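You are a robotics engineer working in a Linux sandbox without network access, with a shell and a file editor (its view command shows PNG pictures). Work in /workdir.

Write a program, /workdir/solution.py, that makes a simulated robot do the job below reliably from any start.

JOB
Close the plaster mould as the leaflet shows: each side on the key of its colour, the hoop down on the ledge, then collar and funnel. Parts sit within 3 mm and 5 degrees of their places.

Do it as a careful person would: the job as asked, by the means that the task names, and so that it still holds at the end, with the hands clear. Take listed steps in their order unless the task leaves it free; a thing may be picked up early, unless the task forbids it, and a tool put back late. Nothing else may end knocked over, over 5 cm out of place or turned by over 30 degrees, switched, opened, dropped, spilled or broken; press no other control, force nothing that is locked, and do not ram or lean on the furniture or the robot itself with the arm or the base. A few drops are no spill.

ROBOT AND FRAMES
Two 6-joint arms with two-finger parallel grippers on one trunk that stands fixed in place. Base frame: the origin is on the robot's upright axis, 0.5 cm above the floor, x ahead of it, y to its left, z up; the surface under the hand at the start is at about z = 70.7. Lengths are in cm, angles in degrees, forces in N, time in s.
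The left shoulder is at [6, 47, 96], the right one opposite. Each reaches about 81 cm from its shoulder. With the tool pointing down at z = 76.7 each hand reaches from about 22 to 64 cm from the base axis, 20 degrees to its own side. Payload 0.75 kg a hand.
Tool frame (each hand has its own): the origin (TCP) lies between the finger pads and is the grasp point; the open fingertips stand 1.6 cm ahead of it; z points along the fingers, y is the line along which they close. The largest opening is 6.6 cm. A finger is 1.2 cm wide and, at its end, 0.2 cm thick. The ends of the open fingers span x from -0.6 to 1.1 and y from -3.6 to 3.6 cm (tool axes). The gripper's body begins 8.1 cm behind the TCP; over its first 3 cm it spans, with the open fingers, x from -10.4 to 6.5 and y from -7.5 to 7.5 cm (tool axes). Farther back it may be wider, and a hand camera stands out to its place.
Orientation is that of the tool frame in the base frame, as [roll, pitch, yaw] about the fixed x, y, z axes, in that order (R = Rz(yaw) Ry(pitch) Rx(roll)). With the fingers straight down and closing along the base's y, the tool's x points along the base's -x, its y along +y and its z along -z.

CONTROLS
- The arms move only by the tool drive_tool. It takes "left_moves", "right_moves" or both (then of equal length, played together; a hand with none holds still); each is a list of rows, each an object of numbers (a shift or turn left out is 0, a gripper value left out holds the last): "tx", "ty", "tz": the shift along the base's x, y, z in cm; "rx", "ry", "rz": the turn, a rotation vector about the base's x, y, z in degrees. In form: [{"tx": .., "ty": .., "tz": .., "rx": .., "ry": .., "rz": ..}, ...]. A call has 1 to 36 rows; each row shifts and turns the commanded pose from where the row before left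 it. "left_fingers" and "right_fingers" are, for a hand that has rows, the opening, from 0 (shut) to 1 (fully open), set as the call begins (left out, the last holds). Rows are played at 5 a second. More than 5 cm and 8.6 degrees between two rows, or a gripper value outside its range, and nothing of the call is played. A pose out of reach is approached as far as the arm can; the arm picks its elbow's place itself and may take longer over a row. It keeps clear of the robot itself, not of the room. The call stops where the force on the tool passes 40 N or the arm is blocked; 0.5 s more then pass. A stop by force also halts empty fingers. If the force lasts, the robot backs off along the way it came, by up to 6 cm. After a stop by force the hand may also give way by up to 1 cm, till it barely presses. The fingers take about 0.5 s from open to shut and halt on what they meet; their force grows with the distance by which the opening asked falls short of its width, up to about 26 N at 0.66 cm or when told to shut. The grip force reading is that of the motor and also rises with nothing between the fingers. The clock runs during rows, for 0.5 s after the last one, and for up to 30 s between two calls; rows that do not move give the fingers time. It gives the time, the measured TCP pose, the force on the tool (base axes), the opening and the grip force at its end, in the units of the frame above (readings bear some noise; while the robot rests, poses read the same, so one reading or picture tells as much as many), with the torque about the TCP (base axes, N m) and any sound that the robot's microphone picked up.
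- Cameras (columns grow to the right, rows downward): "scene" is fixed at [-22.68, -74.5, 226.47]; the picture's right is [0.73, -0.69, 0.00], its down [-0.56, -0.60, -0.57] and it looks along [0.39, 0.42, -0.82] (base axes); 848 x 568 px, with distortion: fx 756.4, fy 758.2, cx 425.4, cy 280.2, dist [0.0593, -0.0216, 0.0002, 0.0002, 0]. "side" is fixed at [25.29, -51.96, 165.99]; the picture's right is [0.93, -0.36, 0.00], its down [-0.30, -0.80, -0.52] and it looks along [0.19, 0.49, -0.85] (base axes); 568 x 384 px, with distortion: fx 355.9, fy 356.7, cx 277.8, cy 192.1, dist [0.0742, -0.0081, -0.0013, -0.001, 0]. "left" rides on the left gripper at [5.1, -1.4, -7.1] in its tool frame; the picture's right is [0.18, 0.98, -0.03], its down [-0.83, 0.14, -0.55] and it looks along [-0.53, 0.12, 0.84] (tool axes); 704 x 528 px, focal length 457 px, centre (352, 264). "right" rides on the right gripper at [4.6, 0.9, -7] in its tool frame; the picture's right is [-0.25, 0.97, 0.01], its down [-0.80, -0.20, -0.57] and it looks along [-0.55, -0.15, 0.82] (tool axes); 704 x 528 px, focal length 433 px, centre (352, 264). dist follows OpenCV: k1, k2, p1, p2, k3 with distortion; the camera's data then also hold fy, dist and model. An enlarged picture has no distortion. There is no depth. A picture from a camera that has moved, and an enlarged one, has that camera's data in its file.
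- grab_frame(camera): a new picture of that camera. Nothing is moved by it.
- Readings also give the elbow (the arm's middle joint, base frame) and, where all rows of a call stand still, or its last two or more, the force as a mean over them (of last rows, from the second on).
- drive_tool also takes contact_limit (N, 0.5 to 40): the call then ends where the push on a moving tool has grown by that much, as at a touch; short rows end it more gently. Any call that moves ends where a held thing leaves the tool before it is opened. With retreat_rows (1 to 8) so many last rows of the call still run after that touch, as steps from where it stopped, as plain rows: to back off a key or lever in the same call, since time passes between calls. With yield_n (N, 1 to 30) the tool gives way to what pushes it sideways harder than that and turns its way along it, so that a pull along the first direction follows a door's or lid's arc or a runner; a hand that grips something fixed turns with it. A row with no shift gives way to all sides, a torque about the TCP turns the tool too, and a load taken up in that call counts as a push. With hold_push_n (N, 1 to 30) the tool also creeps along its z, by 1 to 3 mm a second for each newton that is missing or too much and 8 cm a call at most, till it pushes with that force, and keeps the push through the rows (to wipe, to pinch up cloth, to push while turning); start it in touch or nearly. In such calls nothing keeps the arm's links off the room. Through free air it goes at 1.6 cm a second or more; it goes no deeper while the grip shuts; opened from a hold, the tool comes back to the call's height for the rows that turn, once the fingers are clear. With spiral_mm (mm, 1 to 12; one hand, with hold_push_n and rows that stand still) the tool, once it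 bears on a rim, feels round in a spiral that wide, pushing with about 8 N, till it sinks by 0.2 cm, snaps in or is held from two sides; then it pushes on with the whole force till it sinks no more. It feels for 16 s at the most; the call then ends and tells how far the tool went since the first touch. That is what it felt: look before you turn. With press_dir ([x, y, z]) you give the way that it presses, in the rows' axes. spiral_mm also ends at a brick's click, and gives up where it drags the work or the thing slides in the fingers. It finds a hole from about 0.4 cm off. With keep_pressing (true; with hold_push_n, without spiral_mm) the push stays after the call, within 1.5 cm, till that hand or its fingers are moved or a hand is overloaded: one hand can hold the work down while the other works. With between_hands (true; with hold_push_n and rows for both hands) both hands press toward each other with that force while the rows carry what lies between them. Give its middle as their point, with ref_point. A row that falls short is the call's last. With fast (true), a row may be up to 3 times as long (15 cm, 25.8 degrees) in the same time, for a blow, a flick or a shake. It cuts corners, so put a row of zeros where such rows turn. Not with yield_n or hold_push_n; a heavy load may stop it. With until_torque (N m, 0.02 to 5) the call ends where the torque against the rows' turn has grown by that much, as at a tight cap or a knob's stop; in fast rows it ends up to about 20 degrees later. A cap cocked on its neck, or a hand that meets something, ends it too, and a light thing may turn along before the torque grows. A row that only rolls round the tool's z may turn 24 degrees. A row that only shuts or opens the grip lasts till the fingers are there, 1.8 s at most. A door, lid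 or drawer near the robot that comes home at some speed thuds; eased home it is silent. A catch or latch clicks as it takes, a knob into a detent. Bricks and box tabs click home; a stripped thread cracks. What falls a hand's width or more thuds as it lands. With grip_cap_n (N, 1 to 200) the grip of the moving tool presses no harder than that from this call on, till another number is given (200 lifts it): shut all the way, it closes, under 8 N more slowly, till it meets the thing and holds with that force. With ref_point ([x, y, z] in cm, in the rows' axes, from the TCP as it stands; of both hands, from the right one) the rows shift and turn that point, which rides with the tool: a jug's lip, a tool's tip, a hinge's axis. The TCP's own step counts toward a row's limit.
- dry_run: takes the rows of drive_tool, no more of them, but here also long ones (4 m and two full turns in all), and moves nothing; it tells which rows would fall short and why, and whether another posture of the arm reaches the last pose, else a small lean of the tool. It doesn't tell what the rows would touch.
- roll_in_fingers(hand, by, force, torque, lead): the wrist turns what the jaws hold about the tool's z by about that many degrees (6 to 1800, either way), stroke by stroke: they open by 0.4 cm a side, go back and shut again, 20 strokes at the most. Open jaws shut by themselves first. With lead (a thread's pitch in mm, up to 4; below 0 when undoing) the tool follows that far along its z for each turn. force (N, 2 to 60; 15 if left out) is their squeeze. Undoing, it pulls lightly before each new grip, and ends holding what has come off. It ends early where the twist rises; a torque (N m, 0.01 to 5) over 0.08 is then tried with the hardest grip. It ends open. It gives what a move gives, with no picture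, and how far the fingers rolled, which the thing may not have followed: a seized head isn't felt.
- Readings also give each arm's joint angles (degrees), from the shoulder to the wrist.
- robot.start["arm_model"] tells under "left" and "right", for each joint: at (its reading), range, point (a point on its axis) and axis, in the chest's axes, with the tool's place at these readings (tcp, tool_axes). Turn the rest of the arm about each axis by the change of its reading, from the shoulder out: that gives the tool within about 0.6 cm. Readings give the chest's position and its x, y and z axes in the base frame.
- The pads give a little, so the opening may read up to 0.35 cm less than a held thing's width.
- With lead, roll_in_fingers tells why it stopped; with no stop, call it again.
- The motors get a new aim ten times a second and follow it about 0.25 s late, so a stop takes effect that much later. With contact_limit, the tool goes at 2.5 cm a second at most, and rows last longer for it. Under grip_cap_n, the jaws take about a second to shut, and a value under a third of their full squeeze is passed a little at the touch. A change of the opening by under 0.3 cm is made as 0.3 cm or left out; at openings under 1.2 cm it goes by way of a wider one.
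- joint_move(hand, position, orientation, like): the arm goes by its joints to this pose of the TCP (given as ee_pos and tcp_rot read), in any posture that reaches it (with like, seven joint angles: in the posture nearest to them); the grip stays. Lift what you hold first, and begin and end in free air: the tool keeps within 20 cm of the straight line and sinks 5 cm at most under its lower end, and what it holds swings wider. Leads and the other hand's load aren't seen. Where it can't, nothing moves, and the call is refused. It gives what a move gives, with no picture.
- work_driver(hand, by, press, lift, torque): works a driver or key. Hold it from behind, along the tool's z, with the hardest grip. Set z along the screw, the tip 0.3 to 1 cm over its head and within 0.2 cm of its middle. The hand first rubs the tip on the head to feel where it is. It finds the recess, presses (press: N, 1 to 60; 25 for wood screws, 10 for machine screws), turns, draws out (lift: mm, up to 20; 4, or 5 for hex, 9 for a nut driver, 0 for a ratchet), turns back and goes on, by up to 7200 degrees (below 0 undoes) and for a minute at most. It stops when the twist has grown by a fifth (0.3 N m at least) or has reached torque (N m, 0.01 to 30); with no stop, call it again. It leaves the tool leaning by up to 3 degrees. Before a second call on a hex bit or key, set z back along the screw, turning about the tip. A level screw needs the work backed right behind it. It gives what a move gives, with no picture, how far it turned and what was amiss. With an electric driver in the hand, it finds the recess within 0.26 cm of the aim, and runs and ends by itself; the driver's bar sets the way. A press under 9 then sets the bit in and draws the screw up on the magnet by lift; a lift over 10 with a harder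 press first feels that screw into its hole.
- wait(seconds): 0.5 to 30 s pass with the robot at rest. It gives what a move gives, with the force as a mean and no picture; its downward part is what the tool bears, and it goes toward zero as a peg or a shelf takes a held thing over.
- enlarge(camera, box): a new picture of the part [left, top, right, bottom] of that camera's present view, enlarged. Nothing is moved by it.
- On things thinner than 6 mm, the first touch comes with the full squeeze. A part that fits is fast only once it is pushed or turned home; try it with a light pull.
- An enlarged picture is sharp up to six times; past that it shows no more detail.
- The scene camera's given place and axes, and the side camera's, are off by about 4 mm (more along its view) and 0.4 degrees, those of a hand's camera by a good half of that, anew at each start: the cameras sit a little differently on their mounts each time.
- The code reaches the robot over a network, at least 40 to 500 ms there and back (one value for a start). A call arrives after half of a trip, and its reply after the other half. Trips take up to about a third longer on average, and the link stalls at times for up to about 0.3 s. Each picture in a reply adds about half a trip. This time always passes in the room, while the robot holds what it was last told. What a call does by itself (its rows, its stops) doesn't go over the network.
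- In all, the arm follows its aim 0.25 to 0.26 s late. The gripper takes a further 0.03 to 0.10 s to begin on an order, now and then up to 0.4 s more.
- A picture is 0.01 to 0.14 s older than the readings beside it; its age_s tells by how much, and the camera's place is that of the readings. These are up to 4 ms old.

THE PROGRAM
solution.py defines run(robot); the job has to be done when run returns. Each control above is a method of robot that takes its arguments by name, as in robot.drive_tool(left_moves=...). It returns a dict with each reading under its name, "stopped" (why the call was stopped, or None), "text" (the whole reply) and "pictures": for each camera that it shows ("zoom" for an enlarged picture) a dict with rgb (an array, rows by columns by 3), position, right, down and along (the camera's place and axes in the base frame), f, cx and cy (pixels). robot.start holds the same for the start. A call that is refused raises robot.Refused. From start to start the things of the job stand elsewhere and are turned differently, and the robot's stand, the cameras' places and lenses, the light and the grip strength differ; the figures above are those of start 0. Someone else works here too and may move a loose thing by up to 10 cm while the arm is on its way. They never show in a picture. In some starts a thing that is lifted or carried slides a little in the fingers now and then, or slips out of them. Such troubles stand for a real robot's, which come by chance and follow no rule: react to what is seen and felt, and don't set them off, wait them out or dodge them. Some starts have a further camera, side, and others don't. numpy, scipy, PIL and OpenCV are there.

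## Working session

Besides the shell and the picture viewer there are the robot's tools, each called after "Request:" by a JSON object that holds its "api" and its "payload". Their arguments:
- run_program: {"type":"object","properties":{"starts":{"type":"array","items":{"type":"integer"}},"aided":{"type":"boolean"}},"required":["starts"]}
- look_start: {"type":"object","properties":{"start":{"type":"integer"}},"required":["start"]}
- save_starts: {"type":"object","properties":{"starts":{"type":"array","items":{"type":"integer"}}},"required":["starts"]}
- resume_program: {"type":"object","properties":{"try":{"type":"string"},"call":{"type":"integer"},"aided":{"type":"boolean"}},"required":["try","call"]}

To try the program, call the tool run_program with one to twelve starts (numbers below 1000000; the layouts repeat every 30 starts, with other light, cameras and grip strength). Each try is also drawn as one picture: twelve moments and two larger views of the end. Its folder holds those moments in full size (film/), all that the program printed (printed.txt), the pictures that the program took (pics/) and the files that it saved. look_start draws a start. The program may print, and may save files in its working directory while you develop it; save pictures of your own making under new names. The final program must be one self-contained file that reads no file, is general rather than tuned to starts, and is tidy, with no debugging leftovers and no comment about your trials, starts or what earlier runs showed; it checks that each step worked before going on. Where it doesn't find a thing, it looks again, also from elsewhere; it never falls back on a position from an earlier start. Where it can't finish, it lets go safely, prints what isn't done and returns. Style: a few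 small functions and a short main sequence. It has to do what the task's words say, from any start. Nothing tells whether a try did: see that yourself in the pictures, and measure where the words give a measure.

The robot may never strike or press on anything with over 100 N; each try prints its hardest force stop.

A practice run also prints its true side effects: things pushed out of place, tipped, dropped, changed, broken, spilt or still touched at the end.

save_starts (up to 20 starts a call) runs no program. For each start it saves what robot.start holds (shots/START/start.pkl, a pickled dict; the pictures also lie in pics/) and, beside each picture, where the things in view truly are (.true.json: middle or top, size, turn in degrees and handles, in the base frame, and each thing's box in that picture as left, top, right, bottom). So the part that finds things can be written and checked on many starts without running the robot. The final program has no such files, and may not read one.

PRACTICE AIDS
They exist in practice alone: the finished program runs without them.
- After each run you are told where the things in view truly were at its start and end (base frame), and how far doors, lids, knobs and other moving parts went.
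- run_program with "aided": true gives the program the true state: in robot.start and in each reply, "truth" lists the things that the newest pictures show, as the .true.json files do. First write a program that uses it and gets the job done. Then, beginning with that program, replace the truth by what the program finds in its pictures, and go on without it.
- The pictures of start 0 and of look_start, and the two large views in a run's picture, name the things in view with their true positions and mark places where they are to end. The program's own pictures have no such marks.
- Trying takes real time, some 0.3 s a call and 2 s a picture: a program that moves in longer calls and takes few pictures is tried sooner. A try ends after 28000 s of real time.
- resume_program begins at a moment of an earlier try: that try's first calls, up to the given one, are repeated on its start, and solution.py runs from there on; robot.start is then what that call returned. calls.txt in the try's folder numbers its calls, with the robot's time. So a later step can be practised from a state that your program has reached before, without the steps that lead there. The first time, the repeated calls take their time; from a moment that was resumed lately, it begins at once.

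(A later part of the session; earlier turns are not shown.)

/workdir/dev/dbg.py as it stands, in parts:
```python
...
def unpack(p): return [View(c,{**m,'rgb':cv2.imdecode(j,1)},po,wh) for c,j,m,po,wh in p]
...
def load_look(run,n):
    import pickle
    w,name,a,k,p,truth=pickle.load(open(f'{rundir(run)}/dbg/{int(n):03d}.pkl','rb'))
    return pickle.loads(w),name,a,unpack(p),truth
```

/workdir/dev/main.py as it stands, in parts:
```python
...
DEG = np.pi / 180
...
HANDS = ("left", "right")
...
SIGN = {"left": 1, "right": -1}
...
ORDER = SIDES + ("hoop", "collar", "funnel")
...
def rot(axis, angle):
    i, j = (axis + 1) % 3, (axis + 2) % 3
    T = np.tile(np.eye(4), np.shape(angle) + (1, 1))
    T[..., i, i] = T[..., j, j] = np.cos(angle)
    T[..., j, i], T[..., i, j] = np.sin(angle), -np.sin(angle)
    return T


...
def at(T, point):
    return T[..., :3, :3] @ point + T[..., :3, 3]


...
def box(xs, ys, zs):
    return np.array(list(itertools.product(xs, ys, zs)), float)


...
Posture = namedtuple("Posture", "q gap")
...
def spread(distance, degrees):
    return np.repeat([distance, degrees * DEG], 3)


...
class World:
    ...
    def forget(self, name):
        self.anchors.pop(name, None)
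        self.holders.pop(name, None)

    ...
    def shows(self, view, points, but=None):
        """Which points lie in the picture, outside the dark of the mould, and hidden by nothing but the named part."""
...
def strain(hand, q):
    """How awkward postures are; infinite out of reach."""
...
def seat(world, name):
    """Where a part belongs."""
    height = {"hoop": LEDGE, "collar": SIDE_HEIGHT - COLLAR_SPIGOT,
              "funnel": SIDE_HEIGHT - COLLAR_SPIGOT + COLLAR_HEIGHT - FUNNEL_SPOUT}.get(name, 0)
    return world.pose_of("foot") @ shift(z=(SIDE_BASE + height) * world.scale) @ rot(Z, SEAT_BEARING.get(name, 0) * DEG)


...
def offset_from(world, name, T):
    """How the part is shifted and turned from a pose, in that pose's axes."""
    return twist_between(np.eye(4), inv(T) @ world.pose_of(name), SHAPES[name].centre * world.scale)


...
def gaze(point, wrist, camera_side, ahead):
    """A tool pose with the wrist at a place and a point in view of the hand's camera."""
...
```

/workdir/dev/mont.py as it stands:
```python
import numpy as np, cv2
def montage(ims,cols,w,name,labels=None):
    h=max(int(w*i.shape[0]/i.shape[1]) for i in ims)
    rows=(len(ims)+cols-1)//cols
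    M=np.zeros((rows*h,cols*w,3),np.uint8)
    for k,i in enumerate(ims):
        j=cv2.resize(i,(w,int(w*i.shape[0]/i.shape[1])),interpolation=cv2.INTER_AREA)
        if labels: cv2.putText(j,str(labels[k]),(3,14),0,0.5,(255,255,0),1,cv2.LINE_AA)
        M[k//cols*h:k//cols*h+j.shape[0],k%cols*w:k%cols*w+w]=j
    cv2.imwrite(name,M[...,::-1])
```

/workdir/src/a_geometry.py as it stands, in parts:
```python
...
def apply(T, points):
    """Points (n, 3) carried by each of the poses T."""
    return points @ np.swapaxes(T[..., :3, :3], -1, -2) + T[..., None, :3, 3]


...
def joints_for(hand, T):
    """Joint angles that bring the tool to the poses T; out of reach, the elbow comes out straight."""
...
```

```bash
cd /workdir; cut -c1-170 runs/024_start247/log.txt | awk -F'[][ ]' '$2>=85 && $2<=480' | head -90; grep -B4 -A4 SETBACK runs/024_start250/log.txt | cut -c1-170
```

```text
[86 169s]  grip 2.07 32.5
[90 172s]  look blue riscle 0.83/2.5 chg (-0.02 -0.01 0.02|0.0 0.2 1.2) 
[90 172s] PLAN blue left seat 0.0 L30 C0 b22 z6.1 w2.27 cam-
[94 180s]  look blue riscle 0.81/2.1 chg (0.05 -0.04 -0.09|0.0 -0.1 0.1) seat (2.33 0.18 2.16|0.3 0.4 0.5) 
[99 187s]  look blue riscle 0.73/1.2 chg (-0.08 -0.01 0.05|0.0 0.0 -0.1) seat (0.10 -0.04 1.56|-0.1 0.3 0.0) 
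[103 193s]  look blue riscle 0.73/1.1 chg (0.05 0.02 -0.02|0.1 0.0 0.1) seat (0.07 -0.08 0.02|-0.3 -0.2 -0.0) 
[108 200s]  look blue riscle 0.78/1.4 chg (0.02 -0.02 -0.02|0.3 0.4 -0.2) seat (0.09 -0.10 -0.00|-0.0 0.3 -0.2) 
[108 200s] PLAN green right table 6.9 L10 C0 b-8 z6.0 w2.17 cam-
[115 228s]  look green siscri 0.20/1.4 chg (-3.36 -4.27 -2.43|8.3 0.7 14.5) 
[115 228s] SETBACK look the green part isn't where it was expected
[139 263s] recheck missing ['green']
[149 295s] recheck missing ['green']
[159 338s] recheck missing ['green']
[169 381s] recheck missing ['green']
[169 381s] survey ['black', 'blue', 'collar', 'foot', 'funnel', 'hoop', 'red']
[169 381s] SETBACK survey not every part was found
[191 444s] recheck missing ['green']
[201 470s] recheck missing ['green']
[211 513s] recheck missing ['green']
[221 556s] recheck missing ['green']
[221 556s] survey ['black', 'blue', 'collar', 'foot', 'funnel', 'hoop', 'red']
[221 556s] SETBACK survey not every part was found
[243 618s] recheck missing ['green']
[253 647s] recheck missing ['green']
[263 690s] recheck missing ['green']
[273 733s] recheck missing ['green']
[273 733s] survey ['black', 'blue', 'collar', 'foot', 'funnel', 'green', 'hoop', 'red']
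[273 733s] PLAN red left seat 2.8 L30 C0 b-24 z6.8 w2.35 cam-
[279 774s]  look red riscle 0.65/2.1 chg (0.07 -0.05 -0.03|-0.3 -0.5 -0.4) seat (0.43 -0.24 0.11|0.2 2.4 0.3) 
[284 781s]  look red riscle 0.68/1.6 chg (0.00 -0.01 -0.00|0.1 -0.0 0.1) seat (0.43 -0.24 0.09|0.3 2.5 0.5) 
[286 787s]  grip 2.07 32.5
[291 792s]  look red riscle 0.67/1.6 chg (0.19 0.16 0.04|-0.5 0.2 -7.3) seat (1.23 0.80 2.34|-0.8 3.7 -6.6) 
[291 792s] PLAN red left seat 2.0 L30 C0 b-26 z6.8 w2.27 cam-
[295 796s]  look red riscle 0.72/1.7 chg (0.03 -0.06 0.04|0.2 -0.0 0.0) seat (1.85 -0.18 2.45|-0.0 0.4 0.1) 
[301 804s]  look red riscle 0.71/1.1 chg (-0.00 -0.00 -0.10|0.2 0.2 -0.0) seat (0.14 0.01 1.19|-0.0 -0.0 0.0) 
[305 810s]  look red riscle 0.70/1.1 chg (0.03 0.01 0.08|-0.0 0.1 0.2) seat (0.15 -0.15 0.28|0.3 -0.2 -0.4) 
[309 814s]  look red riscle 0.68/1.1 chg (-0.05 0.00 -0.06|0.0 0.1 -0.0) seat (0.14 -0.14 0.29|0.3 -0.3 -0.4) 
[313 819s]  look red riscle 0.67/1.0 chg (-0.04 0.01 -0.01|-0.1 0.3 0.0) seat (0.23 -0.11 0.25|-0.0 -0.1 -0.2) 
[317 824s]  look red riscle 0.67/1.0 chg (-0.05 0.05 -0.02|-0.3 0.5 0.1) seat (0.26 -0.12 0.23|0.2 0.2 -0.3) 
[322 832s]  look red riscle 0.69/2.0 chg (0.16 -0.08 0.00|-0.2 2.0 -0.3) seat (0.43 -0.26 0.25|-0.1 2.2 -0.6) 
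[322 832s] PLAN red left seat 2.6 L40 C0 b-13 z6.8 w2.37 cam-
[327 839s]  look red riscle 0.66/2.0 chg (-0.01 0.01 0.00|0.0 0.0 -0.0) seat (0.42 -0.26 0.27|-0.0 2.1 -0.7) 
[332 846s]  look red riscle 0.71/1.4 chg (-0.00 0.02 -0.02|0.0 0.0 -0.0) seat (0.41 -0.25 0.26|-0.0 2.1 -0.7) 
[336 855s]  grip 2.07 32.4
[341 860s]  look red riscle 0.73/1.7 chg (0.26 0.08 0.15|-1.0 0.2 -7.0) seat (2.46 -0.17 2.85|-1.3 3.0 -7.6) 
[341 860s] PLAN red left seat 1.5 L41 C0 b-13 z7.2 w2.27 cam-
[345 864s]  look red riscle 0.75/1.5 chg (0.09 -0.09 0.06|0.2 0.1 -0.4) seat (2.15 -0.16 2.58|-0.0 0.3 -0.4) 
[351 872s]  look red riscle 0.72/1.1 chg (-0.12 0.14 -0.15|0.3 0.0 0.3) seat (0.08 0.06 1.27|0.4 -0.1 -0.0) 
[355 878s]  look red riscle 0.72/1.1 chg (-0.15 -0.14 -0.07|-3.2 2.9 0.0) seat (0.20 0.18 0.78|-2.3 2.1 -0.1) 
[360 884s]  look red riscle 0.72/1.1 chg (-0.05 -0.02 -0.09|0.1 0.3 -0.0) seat (0.06 -0.04 1.11|0.3 0.3 -0.4) 
[364 889s]  look red riscle 0.70/1.0 chg (-0.01 0.03 0.04|-0.5 0.3 0.1) seat (0.16 -0.07 0.28|-0.0 0.2 -0.4) 
[368 894s]  look red riscle 0.70/1.0 chg (-0.05 -0.01 -0.02|-0.5 0.4 0.1) seat (0.16 -0.05 0.28|-0.0 0.2 -0.5) 
[372 898s]  look red riscle 0.70/1.0 chg (-0.04 -0.07 -0.06|-0.8 0.9 -0.2) seat (0.19 -0.01 0.27|-0.5 0.7 -0.6) 
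[376 903s]  look red riscle 0.64/1.0 chg (-0.06 -0.10 -0.02|-1.1 1.0 0.2) seat (0.21 -0.06 0.27|0.0 0.9 -0.7) 
[382 911s]  look red riscle 0.71/1.1 chg (-0.00 0.02 0.06|0.2 -0.0 -0.2) seat (0.21 -0.05 1.41|-0.1 -0.4 -0.2) 
[386 916s]  look red riscle 0.68/1.0 chg (-0.01 0.00 -0.01|-0.6 0.5 0.0) seat (0.15 -0.00 0.32|-0.5 0.2 -0.2) 
[390 921s]  look red riscle 0.67/1.0 chg (-0.03 -0.03 -0.05|-0.3 0.2 0.1) seat (0.18 -0.09 0.32|0.1 0.1 -0.4) 
[394 926s]  look red riscle 0.61/0.9 chg (-0.01 -0.09 0.04|-0.7 0.6 -0.1) seat (0.21 -0.10 0.32|0.1 0.4 -0.6) 
[398 931s]  look red riscle 0.58/1.0 chg (-0.12 0.10 -0.06|-0.7 0.7 0.1) seat (0.23 -0.07 0.28|0.1 0.5 -0.8) 
[405 941s]  look red riscle 0.61/1.1 chg (-0.01 -0.01 -0.01|-0.0 0.2 -0.1) seat (0.19 -0.06 1.21|-0.4 0.1 -0.2) 
[409 946s]  look red riscle 0.59/1.0 chg (0.04 -0.03 0.01|-0.1 0.0 0.0) seat (0.21 -0.10 0.33|0.2 0.1 -0.4) 
[413 951s]  look red riscle 0.55/1.0 chg (-0.03 -0.05 0.02|-0.3 0.3 -0.1) seat (0.22 -0.08 0.34|0.2 0.1 -0.4) 
[417 956s]  look red riscle 0.56/1.0 chg (-0.01 -0.05 -0.01|-0.2 0.3 -0.0) seat (0.22 -0.09 0.34|0.2 0.0 -0.3) 
[421 961s]  look red riscle 0.55/1.0 chg (0.03 0.03 0.06|-0.1 0.0 -0.0) seat (0.22 -0.13 0.37|0.3 -0.1 -0.3) 
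[425 965s]  look red riscle 0.59/1.1 chg (-0.03 0.00 -0.07|-0.0 0.1 0.0) seat (0.04 -0.01 1.26|-0.1 0.1 -0.0) 
[429 971s]  look red riscle 0.55/1.0 chg (0.02 -0.03 0.06|-0.3 0.0 0.0) seat (0.20 -0.12 0.39|0.2 0.2 -0.5) 
[433 975s]  look red riscle 0.54/1.0 chg (-0.07 -0.03 -0.06|-0.9 0.7 -0.0) seat (0.23 -0.06 0.36|-0.3 0.3 -0.3) 
[437 980s]  look red riscle 0.56/1.0 chg (-0.00 0.00 0.02|-0.5 0.4 0.0) seat (0.37 -0.15 0.36|-0.3 0.3 -0.4) 
[441 985s]  look red riscle 0.57/1.0 chg (-0.09 -0.01 -0.07|-1.0 0.5 -0.1) seat (0.40 -0.16 0.36|-0.2 0.2 -1.2) 
[441 985s] SETBACK close_mould the red part doesn't go down
[446 992s]  look red riscle 0.63/1.4 chg (0.05 -0.10 -0.01|-0.2 -0.1 -0.0) seat (2.17 -0.35 2.48|-0.3 1.4 -1.2) 
[450 1001s]  look red scrile 0.66/2.2 chg (-0.11 -0.10 -0.06|0.0 -0.1 0.0) 
[455 1007s]  look red riscle 0.67/2.2 chg (0.05 -0.03 -0.05|-0.2 -0.1 0.4) 
[479 1043s] recheck missing []
[479 1043s] survey ['black', 'blue', 'collar', 'foot', 'funnel', 'green', 'hoop', 'red']
[479 1043s] PLAN red left seat 2.9 L31 C6 b-24 z6.8 w2.34 cam-
[222 299s]  look hoop scleri 0.79/1.3 chg (-0.00 -0.00 0.00|-0.1 0.0 0.1) seat (0.09 0.19 0.05|-0.1 -0.4 -0.0) 
[222 299s] PLAN collar right seat 0.8 L20 C0 b147 z1.2 w3.18 cam-
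[229 310s]  look collar scleri 0.78/2.5 chg (0.00 -0.00 0.00|0.0 0.0 -0.0) 
[233 313s]  look collar scleri 0.07/2.4 chg (-2.53 0.20 -2.03|-18.4 1.2 18.5) 
[233 313s] SETBACK look the collar part isn't where it was expected
[256 339s] recheck missing ['collar']
[256 339s] survey ['black', 'blue', 'collar', 'foot', 'funnel', 'green', 'hoop', 'red']
[256 339s] PLAN collar right seat 0.6 L20 C0 b63 z1.2 w3.18 cam-
[262 354s]  look collar riscle 0.77/2.2 chg (0.02 0.00 -0.02|0.3 -0.1 -0.3) 
```

```bash
cd /workdir; cut -c1-170 runs/024_start247/log.txt | head -22; ls runs/024_start247/dbg/*survey.jpg | head -20 | xargs -n1 basename | tr '\n' ' '
```

```text
[12 15s] recheck missing ['red', 'blue', 'green', 'black', 'hoop', 'collar', 'funnel']
[12 15s] survey ['black', 'blue', 'collar', 'foot', 'funnel', 'green', 'hoop', 'red']
[12 15s] PLAN red left seat 2.0 L40 C0 b-31 z6.0 w2.16 cam+
[18 41s]  look red scsile 0.86/2.9 chg (0.01 0.01 -0.03|0.2 0.5 0.2) 
[22 46s]  look red scsile 0.79/2.9 chg (-0.00 -0.00 -0.00|-0.0 -0.0 0.0) 
[24 52s]  grip 2.07 33.2
[28 55s]  look red scsile 0.80/2.5 chg (-0.03 0.04 -0.08|-0.1 0.3 -0.2) 
[28 55s] PLAN red left seat 0.0 L40 C0 b-31 z6.2 w2.27 cam+
[32 65s]  look red rilesc 0.68/1.6 chg (0.02 0.02 0.06|0.1 0.1 -0.0) seat (2.17 0.08 2.29|-0.2 -0.0 0.2) 
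[37 72s]  look red rilesc 0.69/1.4 chg (0.09 -0.00 0.03|0.1 0.1 -0.2) seat (0.23 -0.09 1.50|-0.5 -0.1 0.1) 
[41 77s]  look red lesisc 0.75/1.9 chg (0.00 -0.02 -0.02|-0.2 -0.0 0.0) seat (0.12 0.00 0.02|-0.0 -0.2 0.1) 
[46 84s]  look red rilesc 0.79/2.1 chg (0.02 -0.00 -0.00|0.0 0.2 -0.1) seat (0.13 0.00 0.02|0.0 0.0 0.0) 
[46 84s] PLAN blue left seat 6.2 L40 C6 b13 z6.9 w2.43 cam+
[51 92s]  look blue riscle 0.85/3.0 chg (0.00 -0.01 -0.00|0.0 0.0 -0.1) 
[55 97s]  look blue riscle 0.86/2.7 chg (-0.00 -0.00 -0.00|0.0 0.0 0.0) 
[59 107s]  grip 2.18 32.9
[63 109s]  look blue riscle 0.75/2.2 chg (0.09 0.06 -0.02|0.0 0.4 -1.7) 
[63 109s] PLAN blue left table 5.1 L40 C5 b11 z6.7 w2.38 cam+
[68 135s]  look blue riscle 0.77/2.5 chg (-0.30 -0.11 -0.06|-1.9 4.3 0.5) 
[73 142s]  look blue riscle 0.79/2.6 chg (0.04 0.03 -0.02|-0.0 0.0 -0.0) 
[75 150s] PLAN blue left seat 1.1 L30 C0 b23 z6.0 w2.18 cam-
[80 158s]  look blue scrile 0.86/2.7 chg (-0.06 -0.03 0.01|-0.0 -0.0 -0.1) 
012_survey.jpg 169_survey.jpg 221_survey.jpg 273_survey.jpg 479_survey.jpg 551_survey.jpg 603_survey.jpg 655_survey.jpg 707_survey.jpg 759_survey.jpg 811_survey.jpg 863_survey.jpg 915_survey.jpg 967_survey.jpg 
```

View /workdir/runs/024_start247/dbg/012_survey.jpg

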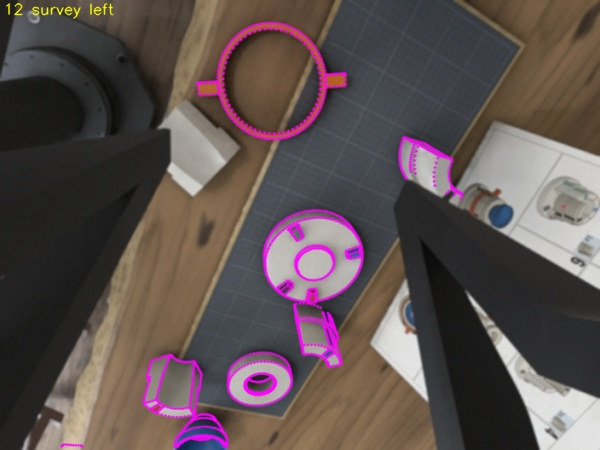

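```bash
cd /workdir; export OMP_NUM_THREADS=1 OPENBLAS_NUM_THREADS=1; cat dev/t_survey.py; python - <<'E'
import sys,pickle,glob; sys.path.insert(0,'dev')
from dbg import *
for f in sorted(glob.glob('runs/024_start247/dbg/*_survey.pkl'))[:16]:
    w,p,_=pickle.load(open(f,'rb'))
    print(f[-14:-11],'sc %.3f'%w.scale,'foot',offset_from(w,'foot',w.board)/spread(1,1),*[(offset_from(w,n,seat(w,n))/spread(1,1)) for n in('red','blue') if n in w.anchors],''.join(x[0][:2] for x in p))
E
python dev/t_survey.py 024_start247 12 0 v
```

```text
import sys,pickle; sys.path.insert(0,'dev')
from dbg import *
from mont import montage
w,p,truth=pickle.load(open(f'{rundir(sys.argv[1])}/dbg/{int(sys.argv[2]):03d}_survey.pkl','rb')); views=unpack(p)
trace('candidates',lambda a,r:f'{a[2]} '+' '.join('%.2f@%s'%(s,w.middle(a[2],T).round(0)) for s,T in r))
if len(sys.argv)>4: trace('likely_places',lambda a,r:f'{a[2]} {np.array(r).reshape(-1,3)[:,:2].round(0).tolist()}'); trace('refine',lambda a,r:'%s %.2f@%s'%(a[2],r[0],w.middle(a[2],r[1]).round(0)))
trace('stripe_shows',lambda a,r:f'{a[2]} {r}'); recheck(w,views); find_parts(w,views,len(sys.argv)>3 and sys.argv[3]=='1'); w.fit(views)
if truth: print(errors(w,truth))
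for n in w.anchors: print(n,' '.join('%.2f/%.1f'%rate(w,[v],n) for v in views))
montage([overlay(w,v) for v in views],4,400,'v/a.jpg',[v.camera for v in views])
012 sc 1.031 foot [ 0. -0.  0.  0.  0.  0.] rilele
139 sc 1.027 foot [ 0.15  0.18 -0.04 -0.01  0.03 -0.17] [ 0.13  0.01 -0.   -0.2   0.08 -0.07] [ 0.1  -0.11 -0.01 -0.03  0.19 -0.12] lerisisclerisisc
149 sc 1.027 foot [ 0.14  0.16  0.01  0.37 -0.22 -0.14] [ 0.14  0.04 -0.02  0.28  1.02  0.15] [ 0.14 -0.14 -0.05  0.27  0.29 -0.12] sclerisisclerisisc
159 sc 1.027 foot [ 0.13  0.15  0.03  0.46 -0.2  -0.07] [ 0.14  0.04 -0.03  0.04  0.97  0.15] [ 0.14 -0.13 -0.05  0.42  0.4  -0.19] sclerisiscsiscrile
169 sc 1.027 foot [ 0.15  0.14  0.04  0.6  -0.51  0.  ] [ 0.16  0.02 -0.05  0.03  1.25  0.12] [ 0.14 -0.13 -0.03  0.89  0.41 -0.15] scsiscrilesiscrile
191 sc 1.027 foot [ 0.23  0.11  0.03  0.71 -1.68  0.06] [ 0.22  0.01 -0.07  1.14  2.3   0.01] [ 0.12 -0.23  0.05  1.79 -0.47 -0.12] lerisisclerisisc
201 sc 1.027 foot [ 0.19  0.12  0.06  0.44 -0.25 -0.04] [ 0.15  0.03 -0.01  0.18  0.91  0.02] [ 0.14 -0.13 -0.03  0.61  0.27 -0.18] sclerisisclerisisc
211 sc 1.027 foot [ 0.19  0.12  0.07  0.52 -0.18 -0.04] [ 0.14  0.03 -0.02 -0.01  0.87  0.06] [ 0.14 -0.12 -0.04  0.63  0.41 -0.25] sclerisiscsiscrile
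221 sc 1.027 foot [ 0.2   0.13  0.06  0.74 -0.4  -0.02] [ 0.16  0.03 -0.04 -0.09  1.24  0.09] [ 0.15 -0.13 -0.04  0.97  0.54 -0.28] scsiscrilesiscrile
243 sc 1.027 foot [ 0.25  0.11  0.    0.81 -1.78  0.04] [ 0.23  0.01 -0.07  1.07  2.3  -0.05] [ 0.11 -0.22  0.07  1.86 -0.53 -0.28] lerisisclerisisc
253 sc 1.027 foot [ 0.19  0.12  0.04  0.56 -0.22  0.02] [ 0.15  0.03 -0.02  0.05  0.91  0.01] [ 0.14 -0.14 -0.03  0.47  0.37 -0.26] sclerisisclerisisc
263 sc 1.027 foot [ 0.2   0.12  0.05  0.59 -0.17  0.04] [ 0.14  0.03 -0.03 -0.08  0.82  0.12] [ 0.14 -0.13 -0.04  0.52  0.49 -0.34] sclerisiscsiscrile
273 sc 1.027 foot [ 0.22  0.12  0.05  0.73 -0.48  0.03] [ 0.16  0.02 -0.04  0.02  1.28  0.23] [ 0.13 -0.14 -0.02  0.85  0.48 -0.45] scsiscrilesiscrile
479 sc 1.026 foot [-0.15  0.59 -0.45  0.85 -1.41 -0.56] [  3.63 -18.    -2.38  -0.36   1.58 -44.53] [-0.59 -0.2   0.79  2.05 -0.19 -0.19] lerisisclerisisc
521 sc 1.026 foot [ 0.16  0.4   0.02 -0.17 -0.13  0.67] [ 0.16  0.06  0.02 -0.16  0.08 -2.57] lerisisclerisisc
531 sc 1.026 foot [ 0.14  0.37  0.06 -0.15 -0.09  0.92] [  1.76 -19.36  -2.56   0.03  -0.16 -38.5 ] [ 0.17  0.02 -0.01 -0.18  0.16 -2.85] sclerisisclerisisc
refine foot 0.75@[58. 19. 74.]
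likely_places hoop [[41.0, 37.0], [32.0, 36.0], [41.0, 33.0], [33.0, 32.0], [37.0, 37.0], [46.0, 38.0], [41.0, 28.0], [37.0, 32.0], [46.0, 33.0], [51.0, 38.0], [33.0, 28.0], [41.0, 42.0], [45.0, 28.0]]
refine hoop 0.76@[41. 37. 72.]
refine hoop 0.70@[41. 37. 72.]
refine hoop 0.79@[41. 37. 72.]
refine hoop 0.70@[41. 37. 72.]
refine hoop 0.77@[41. 37. 72.]
refine hoop 0.15@[30. 38. 72.]
candidates hoop 0.79@[41. 37. 72.]
likely_places funnel [[61.0, -25.0], [58.0, -22.0], [57.0, -26.0]]
refine funnel 0.67@[ 59. -24.  74.]
refine funnel 0.65@[ 59. -24.  73.]
refine funnel 0.65@[ 59. -24.  74.]
candidates funnel 0.67@[ 59. -24.  74.]
likely_places collar [[34.0, 26.0], [62.0, -7.0], [38.0, 26.0], [49.0, -12.0], [67.0, -7.0], [64.0, 37.0], [63.0, -11.0], [65.0, 9.0], [62.0, -2.0], [50.0, -16.0], [69.0, 38.0], [36.0, 30.0], [48.0, -7.0], [35.0, 22.0], [58.0, -7.0], [63.0, 42.0]]
refine collar 0.71@[62. -6. 73.]
refine collar 0.34@[71. 38. 76.]
refine collar 0.71@[62. -6. 73.]
refine collar 0.70@[62. -6. 73.]
refine collar 0.71@[62. -6. 73.]
refine collar 0.30@[36. 26. 73.]
candidates collar 0.71@[62. -6. 73.] 0.30@[36. 26. 73.]
likely_places side [[38.0, 27.0], [64.0, 8.0], [49.0, -10.0], [63.0, 38.0], [38.0, 22.0], [68.0, 38.0], [51.0, -19.0], [67.0, 4.0], [33.0, 29.0], [39.0, -40.0], [74.0, 16.0], [38.0, -32.0], [37.0, -16.0], [48.0, -15.0], [45.0, -10.0], [60.0, 10.0]]
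refine side 0.79@[64. 38. 76.]
refine side 0.70@[ 48. -10.  76.]
refine side 0.83@[36. 26. 73.]
refine side 0.49@[ 38. -41.  75.]
refine side 0.83@[36. 26. 73.]
refine side 0.83@[36. 26. 73.]
refine side 0.58@[64.  9. 76.]
refine side 0.80@[64. 38. 76.]
refine side 0.61@[65.  9. 76.]
candidates side 0.83@[36. 26. 73.] 0.80@[64. 38. 76.] 0.70@[ 48. -10.  76.] 0.61@[65.  9. 76.] 0.49@[ 38. -41.  75.]
stripe_shows red 0.25
stripe_shows blue 0.25
stripe_shows green 0.25
stripe_shows black 0.25
stripe_shows red 0.03571428571428571
stripe_shows blue 0.03571428571428571
stripe_shows green 0.05
stripe_shows black 0.7857142857142857
stripe_shows red 0.6950406034787496
stripe_shows blue 0.041666666666666664
stripe_shows green 0.041666666666666664
stripe_shows black 0.041666666666666664
stripe_shows red 0.0625
stripe_shows blue 0.6127946367487311
stripe_shows green 0.03125
stripe_shows black 0.28125
stripe_shows red 0.125
stripe_shows blue 0.125
stripe_shows green 0.125
stripe_shows black 0.125
foot 0.72/1.0 0.75/1.0 0.74/1.0
hoop 0.62/0.5 0.72/0.3 0.75/1.0
funnel 0.78/1.0 0.55/1.0 0.61/0.6
collar 0.76/1.0 0.66/1.0 0.67/1.0
black 0.71/0.2 0.83/0.7 0.78/0.6
red 0.82/1.0 0.77/1.0 0.74/1.0
blue 0.80/1.0 0.53/1.0 0.38/1.0
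```

```bash
cd /workdir; export OMP_NUM_THREADS=1 OPENBLAS_NUM_THREADS=1; grep "recheck" runs/024_start247/log.txt | tail -37 | head -8; python dev/t_survey.py 024_start247 139 0 v | head -16;  python dev/t_survey.py 024_start247 169 0 v
```

```text
[479 1043s] recheck missing []
[521 1114s] recheck missing ['red', 'green']
[531 1142s] recheck missing ['green']
[541 1185s] recheck missing ['green']
[551 1228s] recheck missing ['green']
[573 1291s] recheck missing ['green']
[583 1320s] recheck missing ['green']
[593 1362s] recheck missing ['green']
refine foot 0.68@[58. 19. 74.]
refine hoop 0.65@[41. 37. 72.]
refine funnel 0.63@[ 59. -24.  74.]
refine collar 0.79@[62. -6. 73.]
refine black 0.73@[64. 38. 76.]
refine red 0.66@[61. 16. 78.]
refine blue 0.57@[61. 22. 78.]
refine green 0.23@[ 32. -42.  74.]
likely_places side [[54.0, 13.0], [58.0, 10.0], [90.0, 7.0], [62.0, -6.0], [74.0, 16.0], [61.0, 13.0], [73.0, 21.0], [70.0, 35.0], [85.0, 6.0], [79.0, 5.0], [74.0, 11.0], [72.0, 25.0], [59.0, -10.0], [71.0, 30.0], [50.0, 15.0], [62.0, 38.0]]
refine side 0.44@[86. 10. 93.]
refine side 0.37@[87.  9. 98.]
refine side 0.39@[58. 17. 78.]
refine side 0.45@[59. 13. 77.]
refine side 0.34@[76. 22. 77.]
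refine side 0.31@[61. -7. 75.]
candidates side 0.31@[61. -7. 75.]
refine foot 0.54@[58. 19. 73.]
refine hoop 0.64@[41. 37. 72.]
refine funnel 0.72@[ 59. -24.  74.]
refine collar 0.80@[62. -6. 73.]
refine black 0.55@[64. 38. 76.]
refine red 0.46@[61. 16. 78.]
likely_places side [[54.0, 13.0], [58.0, 10.0], [90.0, 7.0], [74.0, 16.0], [79.0, 5.0], [62.0, -6.0], [85.0, 6.0], [74.0, 11.0], [61.0, 13.0], [73.0, 21.0], [59.0, -10.0], [50.0, 15.0], [72.0, 25.0], [51.0, -18.0], [70.0, -16.0], [69.0, -3.0]]
refine side 0.56@[53. 13. 78.]
refine side 0.43@[85.  9. 93.]
refine side 0.53@[59. 11. 79.]
refine side 0.40@[87. 10. 98.]
refine side 0.56@[53. 13. 78.]
refine side 0.35@[61. -8. 75.]
candidates side 0.56@[53. 13. 78.] 0.53@[59. 11. 79.] 0.35@[61. -8. 75.]
stripe_shows green 0.03125
stripe_shows green 0.029411764705882353
stripe_shows green 0.0125
foot 0.57/0.4 0.58/0.4 0.54/0.3 0.00/0.0 0.00/0.0 0.49/0.3 0.49/0.2 0.00/0.0 0.00/0.0
hoop 0.00/0.0 0.00/0.0 0.00/0.0 0.00/0.0 0.79/0.8 0.00/0.0 0.00/0.0 0.00/0.0 0.76/0.8
funnel 0.74/1.0 0.65/1.0 0.73/1.0 0.79/1.0 0.00/0.0 0.64/1.0 0.73/1.0 0.67/1.0 0.00/0.0
collar 0.78/1.0 0.81/1.0 0.76/1.0 0.82/0.9 0.00/0.0 0.82/1.0 0.77/1.0 0.62/0.1 0.00/0.0
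black 0.00/0.0 0.00/0.0 0.00/0.0 0.00/0.0 0.77/1.0 0.00/0.0 0.00/0.0 0.00/0.0 0.00/0.0
red 0.65/0.5 0.00/0.0 0.54/0.2 0.00/0.0 0.00/0.0 0.37/0.7 0.52/0.2 0.00/0.0 0.00/0.0
blue 0.00/0.0 0.00/0.0 0.00/0.0 0.00/0.0 0.00/0.0 0.00/0.0 0.00/0.0 0.00/0.0 0.00/0.0
```

View /workdir/runs/024_start247/dbg/169_survey.jpg

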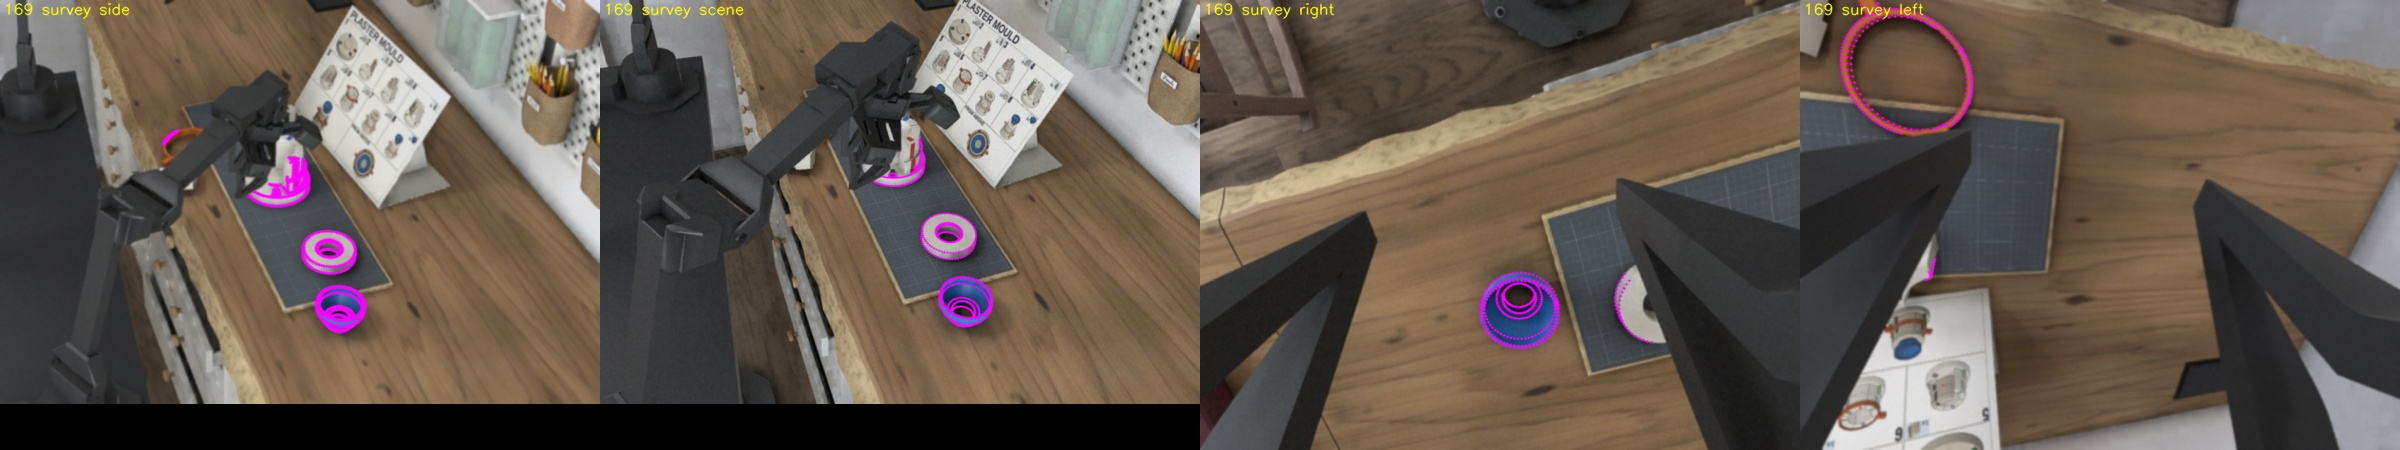

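```bash
cd /workdir; export OMP_NUM_THREADS=1 OPENBLAS_NUM_THREADS=1; python - <<'E'
import sys,pickle,glob; sys.path.insert(0,'dev')
from dbg import *
w,p,_=pickle.load(open('runs/024_start247/dbg/012_survey.pkl','rb')); print('leaflet',at(w.leaflet,np.array([0,26.,12])),np.degrees(np.arctan2(w.leaflet[1,0],w.leaflet[0,0])))
P={'scene':[],'side':[]}
for f in glob.glob('shots/*/start.pkl'):
    s=pickle.load(open(f,'rb'))
    for c in P:
        if c in s['pictures']: P[c].append(s['pictures'][c]['position'])
for c in P: print(c,len(P[c]),np.min(P[c],0),np.max(P[c],0))
E
cat > dev/t_lookouts.py <<'E'
import sys,pickle,glob; sys.path.insert(0,'dev')
from dbg import *
runs=['024_start247','024_start244','024_start253','024_start255','023_start221','022_start210','024_start250','023_start222']
cases=[]
for r in runs:
    w,name,a,v,t=load_look(r,int(sorted(glob.glob(f'runs/{r}/dbg/[0-9][0-9][0-9].pkl'))[0][-7:-4]))
    lens={}
    for f in sorted(glob.glob(f'runs/{r}/dbg/[0-9][0-9][0-9].pkl')):
        for x in pickle.load(open(f,'rb'))[4]:
            if x[0] not in lens or x[2]['f']<lens[x[0]][2]['f']: lens[x[0]]=x
    lens={v.camera:v for v in unpack(lens.values())}
    for c,v in lens.items():
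        v.image=v.colours=None
        if c not in HANDS: v.f=300; v.centre=np.array([2000,2000]); v.size=np.array([4000,4000])
    for n in ORDER: w.forget(n)
    cases.append((w,lens))
GRID=box(np.arange(-45,46,3.),np.arange(-23,14,3.),(1.2,)); RING=apply(rot(Z,np.arange(0,360,20)*DEG),np.array([[6.,0,2.5]]))[:,0]
def pose_for(w,h,p):
    back,wide,high,forward,outward,ang=p; (x,y,z),s=w.board[:3,3],SIGN[h]
    return gaze((x+forward,y+outward*s,z),(x-back,y/2+wide*s,high),(-np.sin(ang*DEG),s*np.cos(ang*DEG),0),22)
def cover(p):
    out=[];foot=[];st=0;Q=[]
    for w,lens in cases:
        po={h:Posture(joints_for(h,pose_for(w,h,p)),6.6) for h in HANDS}; Q.append([po[h].q for h in HANDS])
        st=max(st,*[float(strain(h,po[h].q[None])[0]) for h in HANDS])
    if st>1 and p not in OLD: return None
    for (w,lens),q in zip(cases,Q):
        po={h:Posture(x,6.6) for h,x in zip(HANDS,q)}; row=[]
        for c in('left','right','scene'):
            lens[c].postures=po; row.append(w.shows(lens[c],apply(w.board,np.vstack([GRID,RING])),'foot'))
        row=np.array(row); out.append(row[:,:len(GRID)]); foot.append(row[:,len(GRID):].mean(1))
    return p,np.array(out),np.array(foot),st,np.array(Q)
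OLD=[(14,32,130,-4,12,0),(14,32,130,-5,24,17),(14,32,130,-12,14,59),(14,32,130,8,28,45),(14,32,130,-6,38,90)]
if __name__=='__main__':
    rng=np.random.default_rng(int(sys.argv[1])); res=[cover(p) for p in OLD]
    if sys.argv[1]=='0':
        for r in res: print(r[0],r[1].mean((0,2)),r[2].mean(0),r[2].min(0),r[3])
    import time; t=time.time()
    while time.time()-t<300:
        r=cover(tuple(int(x) for x in rng.uniform((8,22,118,-20,-14,-50),(32,56,138,8,36,100))))
        if r: res.append(r)
    pickle.dump(res,open(f'/tmp/look{sys.argv[1]}.pkl','wb')); print(len(res))
E
python dev/t_lookouts.py 0 & python dev/t_lookouts.py 1; wait
```

```text
leaflet [84.26 29.31 83.86] -79.11088482859675
scene 40 [ -75.27 -155.46  136.46] [ 93.85  97.05 228.85]
side 40 [ -59.19 -180.67  134.18] [ 94.93  89.78 232.6 ]
(14, 32, 130, -4, 12, 0) [0.79 0.79 0.75] [1.  1.  0.8] [1.   1.   0.39] 0
(14, 32, 130, -5, 24, 17) [0.59 0.63 0.74] [1.   1.   0.84] [1.   1.   0.22] 0.13260601825728846
(14, 32, 130, -12, 14, 59) [0.53 0.51 0.75] [1.   0.92 0.83] [1.   0.67 0.5 ] 1.251801258259663
(14, 32, 130, 8, 28, 45) [0.29 0.31 0.72] [0.  0.  0.8] [0.   0.   0.39] 0.021627448954832925
(14, 32, 130, -6, 38, 90) [0.29 0.28 0.73] [0.   0.   0.72] [0.   0.   0.11] 1.4978695081438647
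7451
7420
```

```bash
cd /workdir; export OMP_NUM_THREADS=1 OPENBLAS_NUM_THREADS=1; python - <<'E'
import pickle,numpy as np
np.set_printoptions(precision=2,suppress=True,linewidth=200)
R=pickle.load(open('/tmp/look0.pkl','rb'))+pickle.load(open('/tmp/look1.pkl','rb'))[5:]
C=np.array([r[1] for r in R]); F=np.array([r[2][:,:2].min() for r in R]); P=np.array([r[0] for r in R]); S=np.array([r[3] for r in R])
H=C[:,:,:2].sum(2).astype(np.int8); U=np.array([0,.6,.88,1,1,1,1],np.float32)
def pair(i): return U[H+H[i]+(C[:,:,2]|C[i,:,2])].mean((1,2))
print('old',[pair(i)[i+1] for i in range(4)])
for start in ([0],[0,1]):
    seq=list(start)
    while len(seq)<5:
        s=pair(seq[-1]); d=np.min([np.linalg.norm(P[:,:3]-P[j,:3],axis=1) for j in seq],0)
        tot=s+.003*np.minimum(d,18)-.02*S-(F<.8)
        j=tot.argmax(); seq.append(j); print(P[j],'%.3f'%s[j],C[j].mean((0,2)),F[j],'%.2f'%S[j],np.degrees(R[j][4][5,0]).round(0))
    print()
print(np.degrees(R[0][4][5,0]).round(0))
E
```

```text
old [np.float32(0.9339702), np.float32(0.91567004), np.float32(0.8875931), np.float32(0.7873449)]
[ 15  55 126 -18  23  -3] 0.988 [0.93 0.93 0.71] 1.0 0.00 [ 15.  -5.  96.  -7.  93. 108.]
[ 30  44 132  -8  12 -15] 0.989 [0.91 0.89 0.77] 1.0 0.00 [ -7. -34. 109.  -1.  79.  97.]
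[ 30  23 135  -4  -2 -28] 0.989 [0.74 0.73 0.87] 1.0 0.00 [-53. -11.  85.  25.  87.  64.]
[ 30  34 118 -14  -2   1] 0.988 [0.75 0.77 0.84] 0.8888888888888888 0.00 [-35. -26. 131.  -1.  53.  56.]

[ 21  53 128 -15  22  -6] 0.988 [0.96 0.96 0.72] 1.0 0.00 [ 15. -17. 104.  -8.  86. 111.]
[ 30  23 135  -4  -2 -28] 0.989 [0.74 0.73 0.87] 1.0 0.00 [-53. -11.  85.  25.  87.  64.]
[ 31  37 122  -7   5 -24] 0.989 [0.79 0.79 0.8 ] 1.0 0.00 [-30. -33. 128.  10.  52.  79.]

[-23.   1.  81.   8.  90.  67.]
```

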